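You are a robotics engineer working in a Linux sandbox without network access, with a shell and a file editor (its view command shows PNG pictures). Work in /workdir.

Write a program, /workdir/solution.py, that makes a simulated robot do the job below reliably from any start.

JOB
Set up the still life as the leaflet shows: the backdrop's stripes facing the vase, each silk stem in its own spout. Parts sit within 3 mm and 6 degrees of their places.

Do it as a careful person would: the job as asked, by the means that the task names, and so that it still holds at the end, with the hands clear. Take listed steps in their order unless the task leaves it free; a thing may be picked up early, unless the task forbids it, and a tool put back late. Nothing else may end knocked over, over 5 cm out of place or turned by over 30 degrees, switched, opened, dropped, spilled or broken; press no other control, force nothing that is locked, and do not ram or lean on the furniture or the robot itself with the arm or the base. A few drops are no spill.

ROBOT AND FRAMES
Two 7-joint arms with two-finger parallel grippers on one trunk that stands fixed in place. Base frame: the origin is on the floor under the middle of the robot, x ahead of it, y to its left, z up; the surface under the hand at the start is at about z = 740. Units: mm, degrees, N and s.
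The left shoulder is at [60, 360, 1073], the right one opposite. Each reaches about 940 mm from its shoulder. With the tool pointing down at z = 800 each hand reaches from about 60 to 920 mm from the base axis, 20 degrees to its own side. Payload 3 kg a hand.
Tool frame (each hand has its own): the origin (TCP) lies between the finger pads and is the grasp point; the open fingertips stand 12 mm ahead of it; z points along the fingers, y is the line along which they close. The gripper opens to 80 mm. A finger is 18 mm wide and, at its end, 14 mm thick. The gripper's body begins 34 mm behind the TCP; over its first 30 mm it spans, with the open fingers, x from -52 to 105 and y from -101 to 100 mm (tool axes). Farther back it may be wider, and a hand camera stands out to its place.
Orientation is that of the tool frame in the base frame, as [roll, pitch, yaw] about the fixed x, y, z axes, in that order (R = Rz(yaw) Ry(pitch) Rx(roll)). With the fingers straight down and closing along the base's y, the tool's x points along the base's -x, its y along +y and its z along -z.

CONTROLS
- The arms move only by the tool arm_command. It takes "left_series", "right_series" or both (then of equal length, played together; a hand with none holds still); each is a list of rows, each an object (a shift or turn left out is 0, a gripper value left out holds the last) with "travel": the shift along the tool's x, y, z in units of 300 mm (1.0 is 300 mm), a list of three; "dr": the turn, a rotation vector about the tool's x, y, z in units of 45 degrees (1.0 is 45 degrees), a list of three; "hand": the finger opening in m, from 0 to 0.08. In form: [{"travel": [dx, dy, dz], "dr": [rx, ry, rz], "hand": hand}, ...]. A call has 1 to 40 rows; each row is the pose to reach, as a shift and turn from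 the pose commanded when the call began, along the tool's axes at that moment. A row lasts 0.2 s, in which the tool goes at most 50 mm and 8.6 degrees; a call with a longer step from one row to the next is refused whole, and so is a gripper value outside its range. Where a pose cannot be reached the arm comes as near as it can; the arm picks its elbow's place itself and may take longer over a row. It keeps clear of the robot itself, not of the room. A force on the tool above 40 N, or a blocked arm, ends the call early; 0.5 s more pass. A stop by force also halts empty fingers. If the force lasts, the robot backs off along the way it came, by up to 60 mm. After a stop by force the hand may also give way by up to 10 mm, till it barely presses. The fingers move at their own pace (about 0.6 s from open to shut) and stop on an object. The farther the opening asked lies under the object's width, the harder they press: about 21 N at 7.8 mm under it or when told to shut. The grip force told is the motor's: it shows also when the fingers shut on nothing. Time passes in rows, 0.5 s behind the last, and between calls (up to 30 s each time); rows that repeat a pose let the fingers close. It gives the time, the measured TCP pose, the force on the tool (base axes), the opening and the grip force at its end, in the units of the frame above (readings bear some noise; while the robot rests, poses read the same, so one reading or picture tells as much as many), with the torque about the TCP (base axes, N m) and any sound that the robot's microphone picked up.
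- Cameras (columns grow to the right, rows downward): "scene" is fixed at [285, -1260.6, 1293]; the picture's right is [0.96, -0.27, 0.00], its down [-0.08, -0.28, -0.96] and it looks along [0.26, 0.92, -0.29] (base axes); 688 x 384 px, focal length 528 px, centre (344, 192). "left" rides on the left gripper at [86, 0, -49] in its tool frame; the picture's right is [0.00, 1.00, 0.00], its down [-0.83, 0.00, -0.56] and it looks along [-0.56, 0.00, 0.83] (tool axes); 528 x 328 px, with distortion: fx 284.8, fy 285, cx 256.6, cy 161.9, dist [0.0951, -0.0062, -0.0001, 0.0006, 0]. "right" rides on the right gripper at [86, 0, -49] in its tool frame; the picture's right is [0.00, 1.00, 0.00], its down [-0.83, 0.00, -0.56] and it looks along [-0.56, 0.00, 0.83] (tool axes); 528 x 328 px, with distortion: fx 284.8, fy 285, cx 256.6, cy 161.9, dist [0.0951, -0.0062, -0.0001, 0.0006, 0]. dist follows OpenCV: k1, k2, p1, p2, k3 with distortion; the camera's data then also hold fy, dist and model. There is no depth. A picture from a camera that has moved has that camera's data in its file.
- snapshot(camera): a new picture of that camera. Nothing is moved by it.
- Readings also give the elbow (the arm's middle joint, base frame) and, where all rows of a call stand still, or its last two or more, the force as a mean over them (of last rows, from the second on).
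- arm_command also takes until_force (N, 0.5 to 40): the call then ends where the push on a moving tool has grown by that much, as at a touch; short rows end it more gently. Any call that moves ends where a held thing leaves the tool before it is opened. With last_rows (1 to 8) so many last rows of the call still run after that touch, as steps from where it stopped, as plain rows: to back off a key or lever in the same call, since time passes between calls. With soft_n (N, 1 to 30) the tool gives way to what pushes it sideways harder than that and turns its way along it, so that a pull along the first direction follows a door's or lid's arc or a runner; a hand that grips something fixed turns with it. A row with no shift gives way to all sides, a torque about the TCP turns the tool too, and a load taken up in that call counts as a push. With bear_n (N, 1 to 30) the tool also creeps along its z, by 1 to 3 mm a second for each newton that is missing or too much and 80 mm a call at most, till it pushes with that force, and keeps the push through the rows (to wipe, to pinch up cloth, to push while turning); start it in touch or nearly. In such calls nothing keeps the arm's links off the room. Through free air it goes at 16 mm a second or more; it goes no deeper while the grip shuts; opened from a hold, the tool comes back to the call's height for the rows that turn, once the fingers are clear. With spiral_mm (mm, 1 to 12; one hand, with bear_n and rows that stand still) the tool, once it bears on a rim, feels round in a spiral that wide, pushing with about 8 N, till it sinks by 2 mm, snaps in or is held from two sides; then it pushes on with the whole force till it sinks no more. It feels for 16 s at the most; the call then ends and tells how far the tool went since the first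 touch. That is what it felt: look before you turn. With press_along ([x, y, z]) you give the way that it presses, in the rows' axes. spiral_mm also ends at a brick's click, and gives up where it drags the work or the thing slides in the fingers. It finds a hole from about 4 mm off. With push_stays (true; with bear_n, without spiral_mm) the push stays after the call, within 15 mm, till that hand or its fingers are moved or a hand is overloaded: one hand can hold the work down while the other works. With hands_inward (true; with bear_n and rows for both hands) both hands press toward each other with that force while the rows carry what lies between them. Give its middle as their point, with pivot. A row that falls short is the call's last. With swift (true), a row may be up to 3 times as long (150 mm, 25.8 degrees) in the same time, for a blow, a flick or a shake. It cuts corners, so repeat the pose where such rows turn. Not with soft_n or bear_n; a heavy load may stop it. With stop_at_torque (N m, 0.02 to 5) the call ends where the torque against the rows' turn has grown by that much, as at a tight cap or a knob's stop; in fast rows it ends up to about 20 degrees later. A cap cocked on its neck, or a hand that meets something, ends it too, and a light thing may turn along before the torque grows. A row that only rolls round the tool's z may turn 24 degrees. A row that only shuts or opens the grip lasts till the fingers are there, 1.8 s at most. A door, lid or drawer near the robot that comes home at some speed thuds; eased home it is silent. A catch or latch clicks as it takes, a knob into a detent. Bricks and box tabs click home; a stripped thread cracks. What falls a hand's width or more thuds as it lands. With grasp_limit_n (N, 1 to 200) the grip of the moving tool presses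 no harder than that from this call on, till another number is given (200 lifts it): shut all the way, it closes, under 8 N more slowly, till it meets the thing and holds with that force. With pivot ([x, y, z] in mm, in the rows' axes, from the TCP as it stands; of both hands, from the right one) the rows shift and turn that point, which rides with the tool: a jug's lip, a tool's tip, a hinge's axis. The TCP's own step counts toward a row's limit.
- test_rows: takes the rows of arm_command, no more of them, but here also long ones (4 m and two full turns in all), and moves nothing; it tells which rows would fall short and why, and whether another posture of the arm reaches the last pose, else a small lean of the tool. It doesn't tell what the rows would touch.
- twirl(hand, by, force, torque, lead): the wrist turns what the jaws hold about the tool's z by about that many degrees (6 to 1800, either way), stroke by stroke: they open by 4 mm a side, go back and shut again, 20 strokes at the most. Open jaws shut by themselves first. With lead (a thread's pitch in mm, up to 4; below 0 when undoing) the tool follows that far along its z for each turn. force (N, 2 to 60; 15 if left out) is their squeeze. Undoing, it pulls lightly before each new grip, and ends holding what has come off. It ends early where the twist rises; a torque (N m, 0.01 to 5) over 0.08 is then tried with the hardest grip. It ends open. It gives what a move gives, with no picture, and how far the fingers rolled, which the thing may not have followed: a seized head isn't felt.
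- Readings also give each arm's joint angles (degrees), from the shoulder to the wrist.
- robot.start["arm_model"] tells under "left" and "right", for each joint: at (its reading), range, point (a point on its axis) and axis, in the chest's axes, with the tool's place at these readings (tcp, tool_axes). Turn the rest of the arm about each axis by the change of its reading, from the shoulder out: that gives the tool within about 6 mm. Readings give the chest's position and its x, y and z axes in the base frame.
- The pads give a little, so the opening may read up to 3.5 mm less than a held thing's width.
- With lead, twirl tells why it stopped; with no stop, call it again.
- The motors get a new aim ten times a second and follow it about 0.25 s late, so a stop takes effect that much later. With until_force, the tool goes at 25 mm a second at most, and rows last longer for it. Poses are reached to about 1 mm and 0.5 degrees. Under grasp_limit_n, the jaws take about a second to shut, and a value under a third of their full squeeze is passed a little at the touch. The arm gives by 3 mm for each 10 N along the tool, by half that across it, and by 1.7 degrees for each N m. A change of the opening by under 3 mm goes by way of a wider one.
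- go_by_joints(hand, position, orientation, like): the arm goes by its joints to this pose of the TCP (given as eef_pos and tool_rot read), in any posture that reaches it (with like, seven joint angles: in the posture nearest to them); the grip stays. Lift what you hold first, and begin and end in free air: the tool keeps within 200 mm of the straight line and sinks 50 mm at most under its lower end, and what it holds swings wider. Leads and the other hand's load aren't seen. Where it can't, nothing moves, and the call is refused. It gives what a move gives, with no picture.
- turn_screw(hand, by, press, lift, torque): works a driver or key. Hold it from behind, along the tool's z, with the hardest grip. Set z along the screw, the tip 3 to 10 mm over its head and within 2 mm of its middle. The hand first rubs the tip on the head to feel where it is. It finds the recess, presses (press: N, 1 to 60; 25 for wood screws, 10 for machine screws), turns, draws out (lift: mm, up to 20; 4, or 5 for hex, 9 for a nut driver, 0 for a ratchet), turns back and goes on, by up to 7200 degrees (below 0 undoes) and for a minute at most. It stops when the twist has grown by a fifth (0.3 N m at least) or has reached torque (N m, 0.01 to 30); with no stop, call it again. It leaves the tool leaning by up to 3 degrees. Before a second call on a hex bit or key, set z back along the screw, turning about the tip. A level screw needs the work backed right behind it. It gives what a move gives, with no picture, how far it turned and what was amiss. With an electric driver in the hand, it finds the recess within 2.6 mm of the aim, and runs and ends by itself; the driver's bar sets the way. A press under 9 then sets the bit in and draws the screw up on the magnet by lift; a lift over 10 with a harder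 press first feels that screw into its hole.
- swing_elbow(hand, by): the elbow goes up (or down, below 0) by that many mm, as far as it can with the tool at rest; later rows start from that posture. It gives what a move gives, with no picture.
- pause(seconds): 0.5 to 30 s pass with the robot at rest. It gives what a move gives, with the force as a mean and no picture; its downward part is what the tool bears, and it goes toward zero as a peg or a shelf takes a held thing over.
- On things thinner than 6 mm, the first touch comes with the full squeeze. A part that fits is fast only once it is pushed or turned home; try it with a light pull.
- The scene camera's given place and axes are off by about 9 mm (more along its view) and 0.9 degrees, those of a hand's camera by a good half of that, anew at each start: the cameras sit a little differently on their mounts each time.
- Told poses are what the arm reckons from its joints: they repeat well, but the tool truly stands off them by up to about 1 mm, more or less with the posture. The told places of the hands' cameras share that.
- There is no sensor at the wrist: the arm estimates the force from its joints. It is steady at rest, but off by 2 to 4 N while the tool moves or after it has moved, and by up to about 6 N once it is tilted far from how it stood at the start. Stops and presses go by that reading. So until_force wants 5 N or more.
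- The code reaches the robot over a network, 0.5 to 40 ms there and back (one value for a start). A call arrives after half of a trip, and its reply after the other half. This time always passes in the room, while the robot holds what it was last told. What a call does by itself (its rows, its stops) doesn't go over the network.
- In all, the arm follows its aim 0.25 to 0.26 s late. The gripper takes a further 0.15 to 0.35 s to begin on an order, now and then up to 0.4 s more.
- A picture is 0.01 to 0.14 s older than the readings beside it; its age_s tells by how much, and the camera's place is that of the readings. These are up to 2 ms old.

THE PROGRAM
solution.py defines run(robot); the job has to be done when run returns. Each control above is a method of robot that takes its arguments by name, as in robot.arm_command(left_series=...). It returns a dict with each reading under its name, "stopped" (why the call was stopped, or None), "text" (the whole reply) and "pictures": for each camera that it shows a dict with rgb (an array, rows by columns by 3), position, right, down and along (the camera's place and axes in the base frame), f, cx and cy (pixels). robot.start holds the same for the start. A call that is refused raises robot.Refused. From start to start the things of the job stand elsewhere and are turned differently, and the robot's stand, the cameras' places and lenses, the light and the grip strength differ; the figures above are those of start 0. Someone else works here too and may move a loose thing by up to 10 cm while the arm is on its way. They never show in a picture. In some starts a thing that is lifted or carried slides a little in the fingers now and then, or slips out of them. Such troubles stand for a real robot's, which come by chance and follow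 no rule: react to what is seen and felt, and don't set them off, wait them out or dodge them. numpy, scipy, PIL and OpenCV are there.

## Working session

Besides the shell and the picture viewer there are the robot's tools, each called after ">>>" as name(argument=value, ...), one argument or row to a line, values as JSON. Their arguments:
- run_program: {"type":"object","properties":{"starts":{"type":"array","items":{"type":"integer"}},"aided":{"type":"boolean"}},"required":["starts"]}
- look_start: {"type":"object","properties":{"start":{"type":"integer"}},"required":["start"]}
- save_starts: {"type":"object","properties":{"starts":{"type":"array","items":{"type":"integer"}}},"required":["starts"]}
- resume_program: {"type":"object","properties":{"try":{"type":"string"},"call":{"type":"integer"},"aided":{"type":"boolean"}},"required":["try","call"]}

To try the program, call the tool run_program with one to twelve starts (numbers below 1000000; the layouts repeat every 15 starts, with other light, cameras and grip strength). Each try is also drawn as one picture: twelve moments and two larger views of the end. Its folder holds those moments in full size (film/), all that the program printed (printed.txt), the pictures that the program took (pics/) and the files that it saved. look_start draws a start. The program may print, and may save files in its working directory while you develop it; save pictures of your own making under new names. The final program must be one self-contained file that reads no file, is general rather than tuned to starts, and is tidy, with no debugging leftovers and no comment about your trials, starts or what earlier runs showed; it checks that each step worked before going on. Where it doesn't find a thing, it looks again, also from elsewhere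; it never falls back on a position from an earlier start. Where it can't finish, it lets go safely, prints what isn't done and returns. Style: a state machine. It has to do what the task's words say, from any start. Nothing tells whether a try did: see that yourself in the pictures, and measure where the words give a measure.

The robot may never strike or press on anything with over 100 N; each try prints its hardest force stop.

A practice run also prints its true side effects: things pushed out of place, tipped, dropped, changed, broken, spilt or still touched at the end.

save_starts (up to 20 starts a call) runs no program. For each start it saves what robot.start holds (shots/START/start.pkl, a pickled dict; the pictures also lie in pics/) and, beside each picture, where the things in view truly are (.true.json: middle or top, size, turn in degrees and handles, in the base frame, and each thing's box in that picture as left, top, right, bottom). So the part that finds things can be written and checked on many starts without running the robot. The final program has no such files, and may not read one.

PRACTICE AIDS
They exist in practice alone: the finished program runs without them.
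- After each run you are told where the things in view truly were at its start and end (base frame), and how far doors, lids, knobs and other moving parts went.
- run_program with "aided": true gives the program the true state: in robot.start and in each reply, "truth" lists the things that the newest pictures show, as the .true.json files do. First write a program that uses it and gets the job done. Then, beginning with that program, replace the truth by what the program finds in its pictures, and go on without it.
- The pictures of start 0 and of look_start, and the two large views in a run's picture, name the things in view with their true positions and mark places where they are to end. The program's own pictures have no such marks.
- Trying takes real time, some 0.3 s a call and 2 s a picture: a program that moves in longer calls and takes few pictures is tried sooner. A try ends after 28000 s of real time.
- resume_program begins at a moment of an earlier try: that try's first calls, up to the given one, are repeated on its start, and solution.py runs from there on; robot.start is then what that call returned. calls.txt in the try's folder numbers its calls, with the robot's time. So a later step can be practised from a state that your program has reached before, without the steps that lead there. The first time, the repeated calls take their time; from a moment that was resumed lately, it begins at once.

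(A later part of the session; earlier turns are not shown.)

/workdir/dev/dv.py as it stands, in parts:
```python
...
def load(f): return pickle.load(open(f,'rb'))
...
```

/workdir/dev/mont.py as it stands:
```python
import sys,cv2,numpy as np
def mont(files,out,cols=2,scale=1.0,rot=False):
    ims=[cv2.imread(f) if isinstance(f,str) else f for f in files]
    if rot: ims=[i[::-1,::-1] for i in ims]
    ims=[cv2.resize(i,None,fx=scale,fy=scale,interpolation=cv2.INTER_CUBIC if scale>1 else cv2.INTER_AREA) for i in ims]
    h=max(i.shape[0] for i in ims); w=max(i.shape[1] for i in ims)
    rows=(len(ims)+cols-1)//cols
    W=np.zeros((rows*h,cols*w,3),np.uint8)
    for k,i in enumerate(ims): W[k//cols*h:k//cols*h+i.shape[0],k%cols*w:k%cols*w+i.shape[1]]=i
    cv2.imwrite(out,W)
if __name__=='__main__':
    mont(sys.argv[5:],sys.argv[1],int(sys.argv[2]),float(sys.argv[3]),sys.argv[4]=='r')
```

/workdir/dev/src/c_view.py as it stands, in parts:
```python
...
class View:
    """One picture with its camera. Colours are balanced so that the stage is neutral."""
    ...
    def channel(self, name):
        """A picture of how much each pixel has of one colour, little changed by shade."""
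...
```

>>> run_program(
  starts=[18,34,50,66,82,98,114,130,146,162,178,194],
  aided=true,
)

```text
start 18: the program ran to its end; ended at 82 s after 65 calls; force stops 0; side effects: none; picture: runs/011_start18/film.png
truly, at the start (base frame, mm): striped backdrop middle [605.0, 365.0, 877.0], turned 0.0 degrees; flat vase middle [651.0, -301.0, 796.0], turned 97.0 degrees; five spout lid middle [488.0, -308.0, 776.0], turned -138.0 degrees; silk fern middle [665.0, 250.0, 835.0], turned -90.0 degrees; silk daisy middle [432.0, 173.0, 754.0], turned 110.0 degrees; silk rose middle [783.0, 209.0, 757.0], turned -31.0 degrees; silk poppy middle [610.0, 288.0, 766.0], turned -63.0 degrees; silk leaf sprig middle [544.0, 250.0, 834.0], turned -90.0 degrees; still life stage middle [655.0, 25.0, 771.0], turned -90.0 degrees; still life board middle [605.0, 25.0, 766.0], turned -90.0 degrees; flower leaflet middle [912.0, -243.0, 873.0], turned -91.0 degrees
truly, at the end (base frame, mm): striped backdrop middle [605.0, 365.0, 877.0], turned 0.0 degrees; flat vase middle [651.0, -301.0, 796.0], turned 97.0 degrees; five spout lid middle [488.0, -308.0, 776.0], turned -138.0 degrees; silk fern middle [665.0, 250.0, 835.0], turned -90.0 degrees; silk daisy middle [432.0, 173.0, 754.0], turned 110.0 degrees; silk rose middle [783.0, 209.0, 757.0], turned -31.0 degrees; silk poppy middle [610.0, 288.0, 766.0], turned -63.0 degrees; silk leaf sprig middle [544.0, 250.0, 834.0], turned -90.0 degrees; still life board middle [605.0, 25.0, 766.0], turned -90.0 degrees; still life stage middle [655.0, 25.0, 771.0], turned -90.0 degrees
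stage [655.51  22.77 768.  ] [-0.    0.   -0.18] 4.588015794754028
right [654.74  24.91 767.81] [ 0.   -0.   -0.13] [ 0.56  3.18 -5.6 ] [0.08 0.15 0.06] [1.05 0.99 0.96] 5 21.661010026931763
left [655.76  25.4  768.41] [ 0.01 -0.01 -0.21] [ 0.54  0.99 -1.63] [ 0.26  0.2  -0.62] [1.02 1.   0.98] 5 44.963423013687134
80.76567506790161 2.493447013

start 34: the program ran to its end; ended at 80 s after 66 calls; force stops 0; side effects: none; picture: runs/011_start34/film.png
truly, at the start (base frame, mm): striped backdrop middle [605.0, 415.0, 877.0], turned 0.0 degrees; flat vase middle [476.0, -116.0, 796.0], turned 132.0 degrees; five spout lid middle [499.0, -245.0, 776.0], turned -159.0 degrees; silk fern middle [665.0, 300.0, 835.0], turned -90.0 degrees; silk daisy middle [686.0, 497.0, 753.0], turned 89.0 degrees; silk rose middle [474.0, 199.0, 759.0], turned 107.0 degrees; silk poppy middle [755.0, 367.0, 759.0], turned -171.0 degrees; silk leaf sprig middle [544.0, 300.0, 834.0], turned -90.0 degrees; still life board middle [605.0, 75.0, 766.0], turned -90.0 degrees; still life stage middle [655.0, 75.0, 771.0], turned -90.0 degrees
truly, at the end (base frame, mm): striped backdrop middle [605.0, 415.0, 877.0], turned 0.0 degrees; flat vase middle [476.0, -116.0, 796.0], turned 132.0 degrees; five spout lid middle [499.0, -245.0, 776.0], turned -159.0 degrees; silk fern middle [665.0, 300.0, 835.0], turned -90.0 degrees; silk rose middle [474.0, 199.0, 759.0], turned 107.0 degrees; silk poppy middle [755.0, 367.0, 759.0], turned -171.0 degrees; silk leaf sprig middle [544.0, 300.0, 834.0], turned -90.0 degrees; still life board middle [605.0, 75.0, 766.0], turned -90.0 degrees; still life stage middle [655.0, 75.0, 771.0], turned -90.0 degrees
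stage [655.33  82.4  768.  ] [-0.   0.  -0.2] 4.3284430503845215
right [653.36  75.46 767.53] [0.   0.   0.19] [-3.48  0.34 -7.27] [ 0.04 -0.26 -0.49] [1.   1.01 0.99] 5 24.787742853164673
left [655.03  74.79 767.78] [0.01 0.   0.  ] [ 1.71  0.55 -6.16] [ 0.03  0.01 -0.26] [1.06 0.99 0.94] 5 45.283124923706055
73.15101790428162 2.655940458

start 50: the program ran to its end; ended at 82 s after 66 calls; force stops 0; side effects: none; picture: runs/011_start50/film.png
truly, at the start (base frame, mm): striped backdrop middle [655.0, 265.0, 877.0], turned 0.0 degrees; flat vase middle [504.0, -232.0, 796.0], turned 19.0 degrees; five spout lid middle [469.0, -123.0, 771.0], turned -68.0 degrees; silk fern middle [715.0, 150.0, 835.0], turned -90.0 degrees; silk daisy middle [487.0, 6.0, 759.0], turned 179.0 degrees; silk rose middle [581.0, 0.0, 765.0], turned 71.0 degrees; silk poppy middle [848.0, -22.0, 759.0], turned -12.0 degrees; silk leaf sprig middle [594.0, 150.0, 834.0], turned -90.0 degrees; still life stage middle [705.0, -75.0, 771.0], turned -90.0 degrees; still life board middle [655.0, -75.0, 766.0], turned -90.0 degrees
truly, at the end (base frame, mm): striped backdrop middle [655.0, 265.0, 877.0], turned 0.0 degrees; flat vase middle [504.0, -232.0, 796.0], turned 19.0 degrees; five spout lid middle [469.0, -123.0, 771.0], turned -68.0 degrees; silk fern middle [715.0, 150.0, 835.0], turned -90.0 degrees; silk daisy middle [487.0, 6.0, 759.0], turned 179.0 degrees; silk rose middle [581.0, 0.0, 765.0], turned 71.0 degrees; silk poppy middle [848.0, -22.0, 759.0], turned -12.0 degrees; silk leaf sprig middle [594.0, 150.0, 834.0], turned -90.0 degrees; still life board middle [655.0, -75.0, 766.0], turned -90.0 degrees; still life stage middle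 [705.0, -75.0, 771.0], turned -90.0 degrees
stage [707.58 -75.82 768.  ] [0.   0.   0.22] 4.586549997329712
right [705.59 -75.06 768.53] [-0.   -0.   -0.06] [ 0.94 -2.13  3.56] [ 0.27 -0.01  0.3 ] [1.05 1.01 0.94] 5 21.029751300811768
left [706.1  -75.   767.87] [-0.   -0.01 -0.04] [-3.6   1.62  3.32] [0.22 0.09 0.06] [1.07 1.   0.93] 5 44.65403366088867
80.6786789894104 2.668523898

start 66: the program ran to its end; ended at 81 s after 64 calls; force stops 0; side effects: none; picture: runs/011_start66/film.png
truly, at the start (base frame, mm): striped backdrop middle [555.0, 415.0, 877.0], turned 0.0 degrees; flat vase middle [613.0, -291.0, 796.0], turned 86.0 degrees; five spout lid middle [432.0, -243.0, 776.0], turned -118.0 degrees; silk fern middle [615.0, 300.0, 835.0], turned -90.0 degrees; silk daisy middle [397.0, 97.0, 759.0], turned -47.0 degrees; silk rose middle [647.0, 371.0, 819.0], turned -174.0 degrees; silk poppy middle [388.0, 143.0, 759.0], turned 60.0 degrees; silk leaf sprig middle [494.0, 300.0, 834.0], turned -90.0 degrees; still life stage middle [605.0, 75.0, 771.0], turned -90.0 degrees; still life board middle [555.0, 75.0, 766.0], turned -90.0 degrees
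truly, at the end (base frame, mm): striped backdrop middle [555.0, 415.0, 877.0], turned 0.0 degrees; flat vase middle [613.0, -291.0, 796.0], turned 86.0 degrees; five spout lid middle [432.0, -243.0, 776.0], turned -118.0 degrees; silk fern middle [615.0, 300.0, 835.0], turned -90.0 degrees; silk daisy middle [397.0, 97.0, 759.0], turned -47.0 degrees; silk rose middle [647.0, 371.0, 819.0], turned -174.0 degrees; silk poppy middle [388.0, 143.0, 759.0], turned 60.0 degrees; silk leaf sprig middle [494.0, 300.0, 834.0], turned -90.0 degrees; still life board middle [555.0, 75.0, 766.0], turned -90.0 degrees; still life stage middle [605.0, 75.0, 771.0], turned -90.0 degrees
stage [598.23  71.95 768.  ] [0.   0.   0.02] 4.448202848434448
right [604.73  74.83 767.64] [ 0.   -0.   -0.02] [ 0.74  6.84 -3.69] [-0.42  0.08  0.05] [1.05 1.01 0.94] 5 24.89734673500061
left [604.22  75.65 768.33] [ 0.   -0.   -0.22] [-1.15 -2.09  4.29] [ 0.17  0.15 -0.28] [1.05 1.   0.95] 5 45.988412857055664
80.70637845993042 2.409333634

start 82: the program ran to its end; ended at 79 s after 65 calls; force stops 0; side effects: none; picture: runs/011_start82/film.png
truly, at the start (base frame, mm): striped backdrop middle [605.0, 365.0, 877.0], turned 0.0 degrees; flat vase middle [508.0, -35.0, 796.0], turned 168.0 degrees; five spout lid middle [565.0, -283.0, 776.0], turned -55.0 degrees; silk fern middle [665.0, 250.0, 835.0], turned -90.0 degrees; silk daisy middle [521.0, 318.0, 826.0], turned -12.0 degrees; silk rose middle [529.0, 131.0, 765.0], turned 90.0 degrees; silk poppy middle [819.0, 161.0, 753.0], turned 42.0 degrees; silk leaf sprig middle [544.0, 250.0, 833.0], turned -93.0 degrees; still life stage middle [655.0, 25.0, 771.0], turned -90.0 degrees; still life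 board middle [605.0, 25.0, 766.0], turned -90.0 degrees
truly, at the end (base frame, mm): striped backdrop middle [605.0, 365.0, 877.0], turned 0.0 degrees; flat vase middle [508.0, -35.0, 796.0], turned 168.0 degrees; five spout lid middle [565.0, -283.0, 776.0], turned -55.0 degrees; silk fern middle [665.0, 250.0, 835.0], turned -90.0 degrees; silk daisy middle [521.0, 318.0, 826.0], turned -12.0 degrees; silk rose middle [529.0, 131.0, 765.0], turned 90.0 degrees; silk poppy middle [819.0, 161.0, 753.0], turned 42.0 degrees; silk leaf sprig middle [544.0, 250.0, 833.0], turned -93.0 degrees; still life board middle [605.0, 25.0, 766.0], turned -90.0 degrees; still life stage middle [655.0, 25.0, 771.0], turned -90.0 degrees
stage [659.27  17.85 768.  ] [0.   0.   0.03] 4.627779006958008
right [654.58  25.25 767.8 ] [-0. -0.  0.] [ 4.97  0.74 -7.2 ] [0.05 0.38 0.27] [1.01 1.01 0.98] 5 20.94548010826111
left [655.17  26.09 767.33] [ 0.   -0.01  0.24] [0.31 0.31 7.69] [0.31 0.18 0.26] [1.01 1.   0.98] 5 43.737196922302246
78.4652488231659 2.45518339

start 98: the program ran to its end; ended at 80 s after 66 calls; force stops 0; side effects: none; picture: runs/011_start98/film.png
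truly, at the start (base frame, mm): striped backdrop middle [605.0, 215.0, 877.0], turned 0.0 degrees; flat vase middle [742.0, -362.0, 796.0], turned -121.0 degrees; five spout lid middle [797.0, -223.0, 768.0], turned 89.0 degrees; silk fern middle [665.0, 100.0, 835.0], turned -90.0 degrees; silk daisy middle [425.0, -26.0, 753.0], turned 94.0 degrees; silk rose middle [829.0, 158.0, 751.0], turned 61.0 degrees; silk poppy middle [528.0, -142.0, 772.0], turned 142.0 degrees; silk leaf sprig middle [544.0, 100.0, 834.0], turned -90.0 degrees; still life stage middle [655.0, -125.0, 771.0], turned -90.0 degrees; flower leaflet middle [947.0, -366.0, 873.0], turned -85.0 degrees; still life board middle [605.0, -125.0, 766.0], turned -90.0 degrees
truly, at the end (base frame, mm): striped backdrop middle [605.0, 215.0, 877.0], turned 0.0 degrees; flat vase middle [742.0, -362.0, 796.0], turned -121.0 degrees; five spout lid middle [797.0, -223.0, 768.0], turned 89.0 degrees; silk fern middle [665.0, 100.0, 835.0], turned -90.0 degrees; silk daisy middle [425.0, -26.0, 753.0], turned 94.0 degrees; silk rose middle [829.0, 158.0, 751.0], turned 61.0 degrees; silk poppy middle [528.0, -142.0, 772.0], turned 142.0 degrees; silk leaf sprig middle [544.0, 100.0, 834.0], turned -90.0 degrees; still life board middle [605.0, -125.0, 766.0], turned -90.0 degrees; still life stage middle [655.0, -125.0, 771.0], turned -90.0 degrees
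stage [ 656.47 -128.03  768.  ] [0.   0.   0.05] 4.998842716217041
right [ 655.34 -125.02  768.7 ] [ 0.01 -0.    0.03] [-1.83  1.23 -5.51] [0.16 0.66 0.15] [1.06 1.   0.95] 5 22.937326669692993
left [ 654.87 -124.42  768.23] [ 0.01 -0.    0.26] [-1.59  0.65 -7.52] [-0.55  0.62  0.21] [1.04 1.   0.96] 5 47.070340633392334
76.34615206718445 2.659670251

start 114: the program ran to its end; ended at 82 s after 66 calls; force stops 0; side effects: none; picture: runs/011_start114/film.png
truly, at the start (base frame, mm): striped backdrop middle [705.0, 265.0, 877.0], turned 0.0 degrees; flat vase middle [624.0, -122.0, 796.0], turned 84.0 degrees; five spout lid middle [723.0, -298.0, 776.0], turned 142.0 degrees; silk fern middle [765.0, 150.0, 835.0], turned -90.0 degrees; silk daisy middle [555.0, -52.0, 762.0], turned -67.0 degrees; silk rose middle [887.0, 82.0, 758.0], turned 166.0 degrees; silk poppy middle [576.0, 57.0, 762.0], turned 7.0 degrees; silk leaf sprig middle [644.0, 150.0, 834.0], turned -90.0 degrees
truly, at the end (base frame, mm): striped backdrop middle [705.0, 265.0, 877.0], turned 0.0 degrees; flat vase middle [624.0, -122.0, 796.0], turned 84.0 degrees; five spout lid middle [723.0, -298.0, 776.0], turned 142.0 degrees; silk fern middle [765.0, 150.0, 835.0], turned -90.0 degrees; silk daisy middle [555.0, -52.0, 762.0], turned -67.0 degrees; silk rose middle [887.0, 82.0, 758.0], turned 166.0 degrees; silk poppy middle [576.0, 57.0, 762.0], turned 7.0 degrees; silk leaf sprig middle [644.0, 150.0, 834.0], turned -90.0 degrees; still life board middle [705.0, -75.0, 766.0], turned -90.0 degrees; still life stage middle [755.0, -75.0, 771.0], turned -90.0 degrees
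stage [751.52 -76.95 768.  ] [0.   0.   0.14] 4.654217481613159
right [753.67 -74.18 768.8 ] [0.   0.   0.26] [-3.43 -0.54  1.35] [-0.12  0.76 -0.03] [1.07 0.98 0.95] 5 23.900628805160522
left [754.13 -75.52 768.99] [0.   0.   0.01] [ 3.58  3.1  -2.85] [0.12 0.   0.26] [1.1  0.98 0.92] 5 44.43362045288086
74.58141136169434 2.760248683

start 130: the program ran to its end; ended at 81 s after 64 calls; force stops 0; side effects: none; picture: runs/011_start130/film.png
truly, at the start (base frame, mm): striped backdrop middle [605.0, 215.0, 877.0], turned 0.0 degrees; flat vase middle [621.0, -494.0, 796.0], turned 1.0 degrees; five spout lid middle [677.0, -395.0, 776.0], turned -75.0 degrees; silk fern middle [665.0, 100.0, 835.0], turned -90.0 degrees; silk daisy middle [495.0, -195.0, 765.0], turned -169.0 degrees; silk rose middle [527.0, 18.0, 819.0], turned -104.0 degrees; silk poppy middle [541.0, -124.0, 764.0], turned 85.0 degrees; silk leaf sprig middle [544.0, 100.0, 834.0], turned -90.0 degrees; still life board middle [605.0, -125.0, 766.0], turned -90.0 degrees; flower leaflet middle [911.0, -375.0, 873.0], turned -97.0 degrees; still life stage middle [655.0, -125.0, 771.0], turned -90.0 degrees
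truly, at the end (base frame, mm): striped backdrop middle [605.0, 215.0, 877.0], turned 0.0 degrees; flat vase middle [621.0, -494.0, 796.0], turned 1.0 degrees; five spout lid middle [677.0, -395.0, 776.0], turned -75.0 degrees; silk fern middle [665.0, 100.0, 835.0], turned -90.0 degrees; silk daisy middle [495.0, -195.0, 765.0], turned -169.0 degrees; silk rose middle [527.0, 18.0, 819.0], turned -104.0 degrees; silk poppy middle [541.0, -124.0, 764.0], turned 85.0 degrees; silk leaf sprig middle [544.0, 100.0, 834.0], turned -90.0 degrees; still life board middle [605.0, -125.0, 766.0], turned -90.0 degrees; still life stage middle [655.0, -125.0, 771.0], turned -90.0 degrees
stage [ 647.66 -128.62  768.  ] [-0.    0.   -0.05] 5.628907918930054
right [ 654.48 -123.78  767.78] [ 0.   -0.   -0.07] [ 1.61 -1.23  7.1 ] [-0.42  0.35 -0.06] [1.07 0.99 0.94] 5 23.680750608444214
left [ 655.63 -123.53  767.8 ] [ 0.01 -0.    0.13] [ 2.41  2.1  -3.65] [-0.36  0.39 -0.18] [1.05 1.   0.95] 5 46.78082489967346
79.26870560646057 2.49767643

start 146: the program ran to its end; ended at 83 s after 65 calls; force stops 0; side effects: none; picture: runs/011_start146/film.png
truly, at the start (base frame, mm): striped backdrop middle [655.0, 365.0, 877.0], turned 0.0 degrees; flat vase middle [491.0, -34.0, 796.0], turned -103.0 degrees; five spout lid middle [581.0, -301.0, 776.0], turned -127.0 degrees; silk fern middle [715.0, 250.0, 835.0], turned -90.0 degrees; silk daisy middle [497.0, 279.0, 759.0], turned 139.0 degrees; silk rose middle [562.0, 186.0, 765.0], turned -179.0 degrees; silk poppy middle [828.0, 210.0, 759.0], turned -7.0 degrees; silk leaf sprig middle [594.0, 250.0, 834.0], turned -90.0 degrees; still life stage middle [705.0, 25.0, 771.0], turned -90.0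 degrees
truly, at the end (base frame, mm): striped backdrop middle [655.0, 365.0, 877.0], turned 0.0 degrees; flat vase middle [491.0, -34.0, 796.0], turned -103.0 degrees; five spout lid middle [581.0, -301.0, 776.0], turned -127.0 degrees; silk fern middle [715.0, 250.0, 835.0], turned -90.0 degrees; silk daisy middle [497.0, 279.0, 759.0], turned 139.0 degrees; silk rose middle [562.0, 186.0, 765.0], turned -179.0 degrees; silk poppy middle [828.0, 210.0, 759.0], turned -7.0 degrees; silk leaf sprig middle [594.0, 250.0, 834.0], turned -90.0 degrees; still life board middle [655.0, 25.0, 766.0], turned -90.0 degrees; still life stage middle [705.0, 25.0, 771.0], turned -90.0 degrees
stage [700.84  22.77 768.  ] [0.   0.   0.14] 4.229825735092163
right [704.63  24.88 768.04] [-0.   -0.   -0.09] [-0.44  1.64  5.25] [0.08 0.1  0.32] [1.08 1.   0.92] 5 24.741256952285767
left [705.35  26.83 768.48] [-0.   -0.    0.25] [-1.19  4.77  2.  ] [ 0.11 -0.35  0.11] [1.05 1.   0.95] 5 47.22945308685303
78.88594198226929 2.610474848

start 162: the program ran to its end; ended at 85 s after 66 calls; force stops 0; side effects: none; picture: runs/011_start162/film.png
truly, at the start (base frame, mm): striped backdrop middle [705.0, 364.0, 877.0], turned 0.0 degrees; flat vase middle [725.0, -300.0, 796.0], turned 95.0 degrees; five spout lid middle [623.0, 14.0, 776.0], turned 71.0 degrees; silk fern middle [765.0, 250.0, 835.0], turned -90.0 degrees; silk daisy middle [831.0, 283.0, 759.0], turned 77.0 degrees; silk rose middle [576.0, 149.0, 759.0], turned 168.0 degrees; silk poppy middle [692.0, 400.0, 815.0], turned 36.0 degrees; silk leaf sprig middle [644.0, 250.0, 834.0], turned -90.0 degrees; still life stage middle [755.0, 25.0, 771.0], turned -90.0 degrees; still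 life board middle [705.0, 25.0, 766.0], turned -90.0 degrees
truly, at the end (base frame, mm): striped backdrop middle [705.0, 364.0, 877.0], turned 0.0 degrees; flat vase middle [725.0, -300.0, 796.0], turned 95.0 degrees; five spout lid middle [623.0, 14.0, 776.0], turned 71.0 degrees; silk fern middle [765.0, 250.0, 835.0], turned -90.0 degrees; silk daisy middle [831.0, 283.0, 759.0], turned 77.0 degrees; silk rose middle [576.0, 149.0, 759.0], turned 168.0 degrees; silk leaf sprig middle [644.0, 250.0, 834.0], turned -90.0 degrees; still life board middle [705.0, 25.0, 766.0], turned -90.0 degrees; still life stage middle [755.0, 25.0, 771.0], turned -90.0 degrees
stage [756.96  30.38 768.  ] [0.   0.   0.12] 4.400736093521118
right [754.75  25.28 768.05] [ 0.   -0.    0.33] [-3.28 -2.53 -8.06] [-0.27 -0.09 -0.23] [1.06 1.01 0.94] 5 21.897947311401367
left [753.92  25.62 767.76] [ 0.01 -0.    0.31] [ 2.11  2.03 -5.37] [-0.71  0.36 -0.16] [1.05 1.   0.95] 5 44.83006238937378
83.10578298568726 2.634234348

start 178: the program ran to its end; ended at 80 s after 65 calls; force stops 0; side effects: none; picture: runs/011_start178/film.png
truly, at the start (base frame, mm): striped backdrop middle [655.0, 315.0, 877.0], turned 0.0 degrees; flat vase middle [752.0, -376.0, 796.0], turned -151.0 degrees; five spout lid middle [582.0, -186.0, 776.0], turned -105.0 degrees; silk fern middle [715.0, 200.0, 835.0], turned -90.0 degrees; silk daisy middle [561.0, -33.0, 765.0], turned -141.0 degrees; silk rose middle [520.0, 113.0, 758.0], turned 104.0 degrees; silk poppy middle [661.0, 388.0, 753.0], turned -74.0 degrees; silk leaf sprig middle [594.0, 200.0, 834.0], turned -90.0 degrees; still life stage middle [705.0, -25.0, 771.0], turned -90.0 degrees; still life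 board middle [655.0, -25.0, 766.0], turned -90.0 degrees; flower leaflet middle [974.0, -290.0, 873.0], turned -88.0 degrees
truly, at the end (base frame, mm): striped backdrop middle [655.0, 315.0, 877.0], turned 0.0 degrees; flat vase middle [752.0, -376.0, 796.0], turned -151.0 degrees; five spout lid middle [582.0, -186.0, 776.0], turned -105.0 degrees; silk fern middle [715.0, 200.0, 835.0], turned -90.0 degrees; silk daisy middle [561.0, -33.0, 765.0], turned -141.0 degrees; silk rose middle [520.0, 113.0, 758.0], turned 104.0 degrees; silk leaf sprig middle [594.0, 200.0, 834.0], turned -90.0 degrees; still life board middle [655.0, -25.0, 766.0], turned -90.0 degrees; still life stage middle [705.0, -25.0, 771.0], turned -90.0 degrees
stage [696.1  -32.49 768.  ] [0.   0.   0.37] 4.793205499649048
right [705.45 -24.68 768.26] [ 0.   -0.    0.08] [2.12 7.29 0.7 ] [-0.57  0.3   0.36] [1.08 0.98 0.94] 5 25.620519399642944
left [704.58 -24.94 768.03] [ 0.   -0.01 -0.  ] [ 3.81  1.94 -2.9 ] [-0.29  0.38 -0.37] [1.05 1.   0.94] 5 48.986817598342896
81.57038354873657 2.568339145

start 194: the program ran to its end; ended at 77 s after 65 calls; force stops 0; side effects: none; picture: runs/011_start194/film.png
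truly, at the start (base frame, mm): striped backdrop middle [605.0, 365.0, 877.0], turned 0.0 degrees; flat vase middle [676.0, -193.0, 796.0], turned 69.0 degrees; five spout lid middle [515.0, -106.0, 776.0], turned -46.0 degrees; silk fern middle [665.0, 250.0, 835.0], turned -90.0 degrees; silk daisy middle [528.0, 12.0, 765.0], turned 2.0 degrees; silk rose middle [801.0, 108.0, 752.0], turned 179.0 degrees; silk poppy middle [536.0, 117.0, 764.0], turned 106.0 degrees; silk leaf sprig middle [544.0, 250.0, 834.0], turned -90.0 degrees; still life stage middle [655.0, 25.0, 771.0], turned -90.0 degrees; still life board middle [605.0, 25.0, 766.0], turned -90.0 degrees; flower leaflet middle [968.0, -214.0, 873.0], turned -90.0 degrees
truly, at the end (base frame, mm): striped backdrop middle [605.0, 365.0, 877.0], turned 0.0 degrees; flat vase middle [676.0, -193.0, 796.0], turned 69.0 degrees; five spout lid middle [515.0, -106.0, 776.0], turned -46.0 degrees; silk fern middle [665.0, 250.0, 835.0], turned -90.0 degrees; silk daisy middle [528.0, 12.0, 765.0], turned 2.0 degrees; silk rose middle [801.0, 108.0, 752.0], turned 179.0 degrees; silk poppy middle [536.0, 117.0, 764.0], turned 106.0 degrees; silk leaf sprig middle [544.0, 250.0, 834.0], turned -90.0 degrees; still life board middle [605.0, 25.0, 766.0], turned -90.0 degrees; still life stage middle [655.0, 25.0, 771.0], turned -90.0 degrees
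stage [652.04  24.06 768.  ] [-0.    0.   -0.45] 4.774532079696655
right [655.19  25.01 768.03] [ 0.   -0.   -0.27] [-1.35  2.03 -0.39] [-0.22  0.1  -0.09] [1.09 0.99 0.91] 5 24.206592798233032
left [655.16  24.23 768.33] [-0.   -0.01  0.04] [-0.39 -0.3   2.73] [-0.89 -0.27  0.01] [1.08 0.99 0.93] 5 45.985466718673706
77.47191166877747 2.597201607
```

```bash
cd /workdir/dev
cat >> dv.py <<'E'
def fat(d):
    v=View.__new__(View); v.__dict__.update(d); v.raw=v.raw.astype(np.float32); v.open_to=v.open_to.astype(np.float32); v.channels={}; return v
def survey(k):
    f=[f for f in glob.glob('/workdir/runs/01[01]_start*/survey.pkl') if int(f.split('start')[1].split('/')[0])%15==k][0]
    d=load(f); d['views']=[fat(v) for v in d['views']]; return d
def bgr(v,mask=False):
    im=np.clip(v.raw,0,255).astype(np.uint8)[:,:,::-1].copy()
    if mask: im[v.open_to<60]//=3
    return im
E
python3 - <<'E'
from dv import *
d=survey(12); mont([bgr(v,True) for v in d['views']],'/tmp/m.png',4,.75,True)
E
```

```text
(no output)
```

View /tmp/m.png

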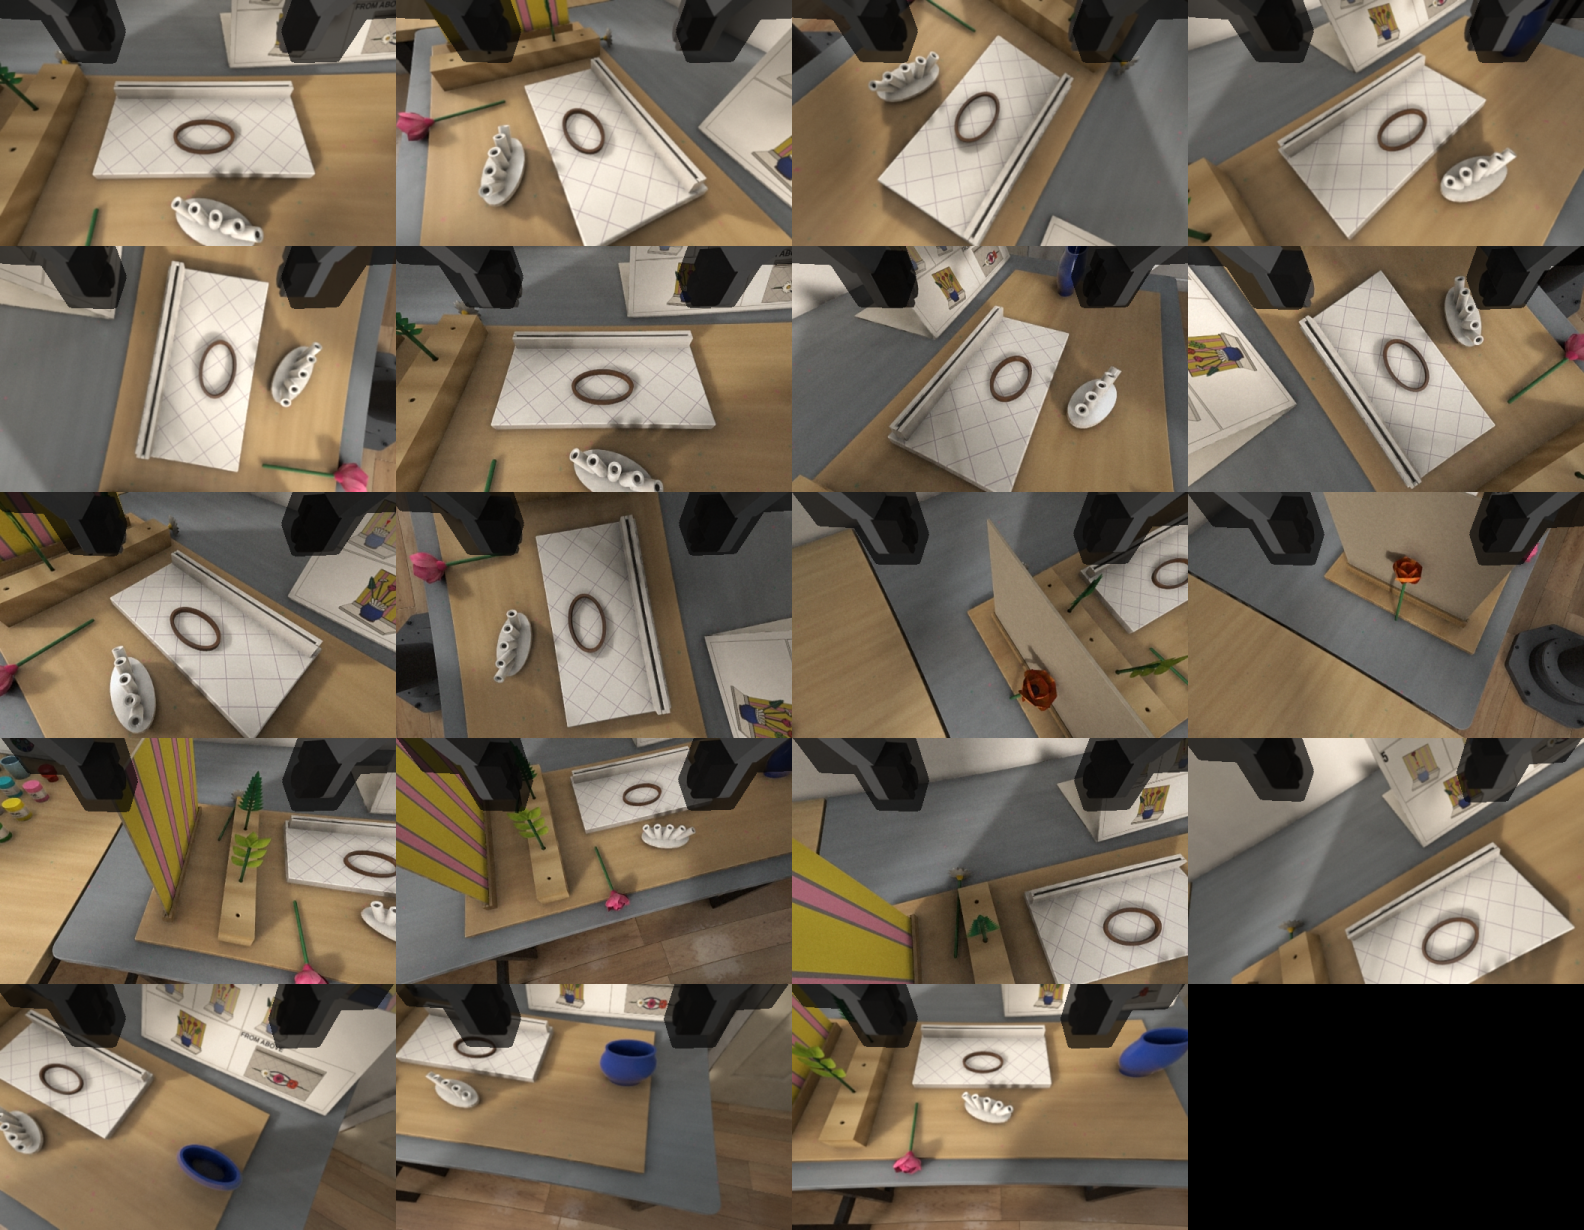

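```bash
cd /workdir/dev; python3 - <<'E'
from dv import *
ims=[]
for k,ids in ((12,(11,12,14)),(3,(10,12,14)),(4,(10,11,14))):
  d=survey(k)
  for i in ids:
    v=d['views'][i]; g=v.channel('green'); t=cv2.morphologyEx(np.maximum(g,-.03),cv2.MORPH_TOPHAT,cv2.getStructuringElement(cv2.MORPH_ELLIPSE,(13,13)))
    m=np.dstack([np.clip(g*1500,0,255),np.clip(t*1500,0,255),((t>.04)&(g>.025))*255]).astype(np.uint8)
    ims.append(np.r_[bgr(v)[::-1,::-1],m[::-1,::-1]])
mont(ims,'/tmp/m.png',5,.66)
E
```

```text
(no output)
```

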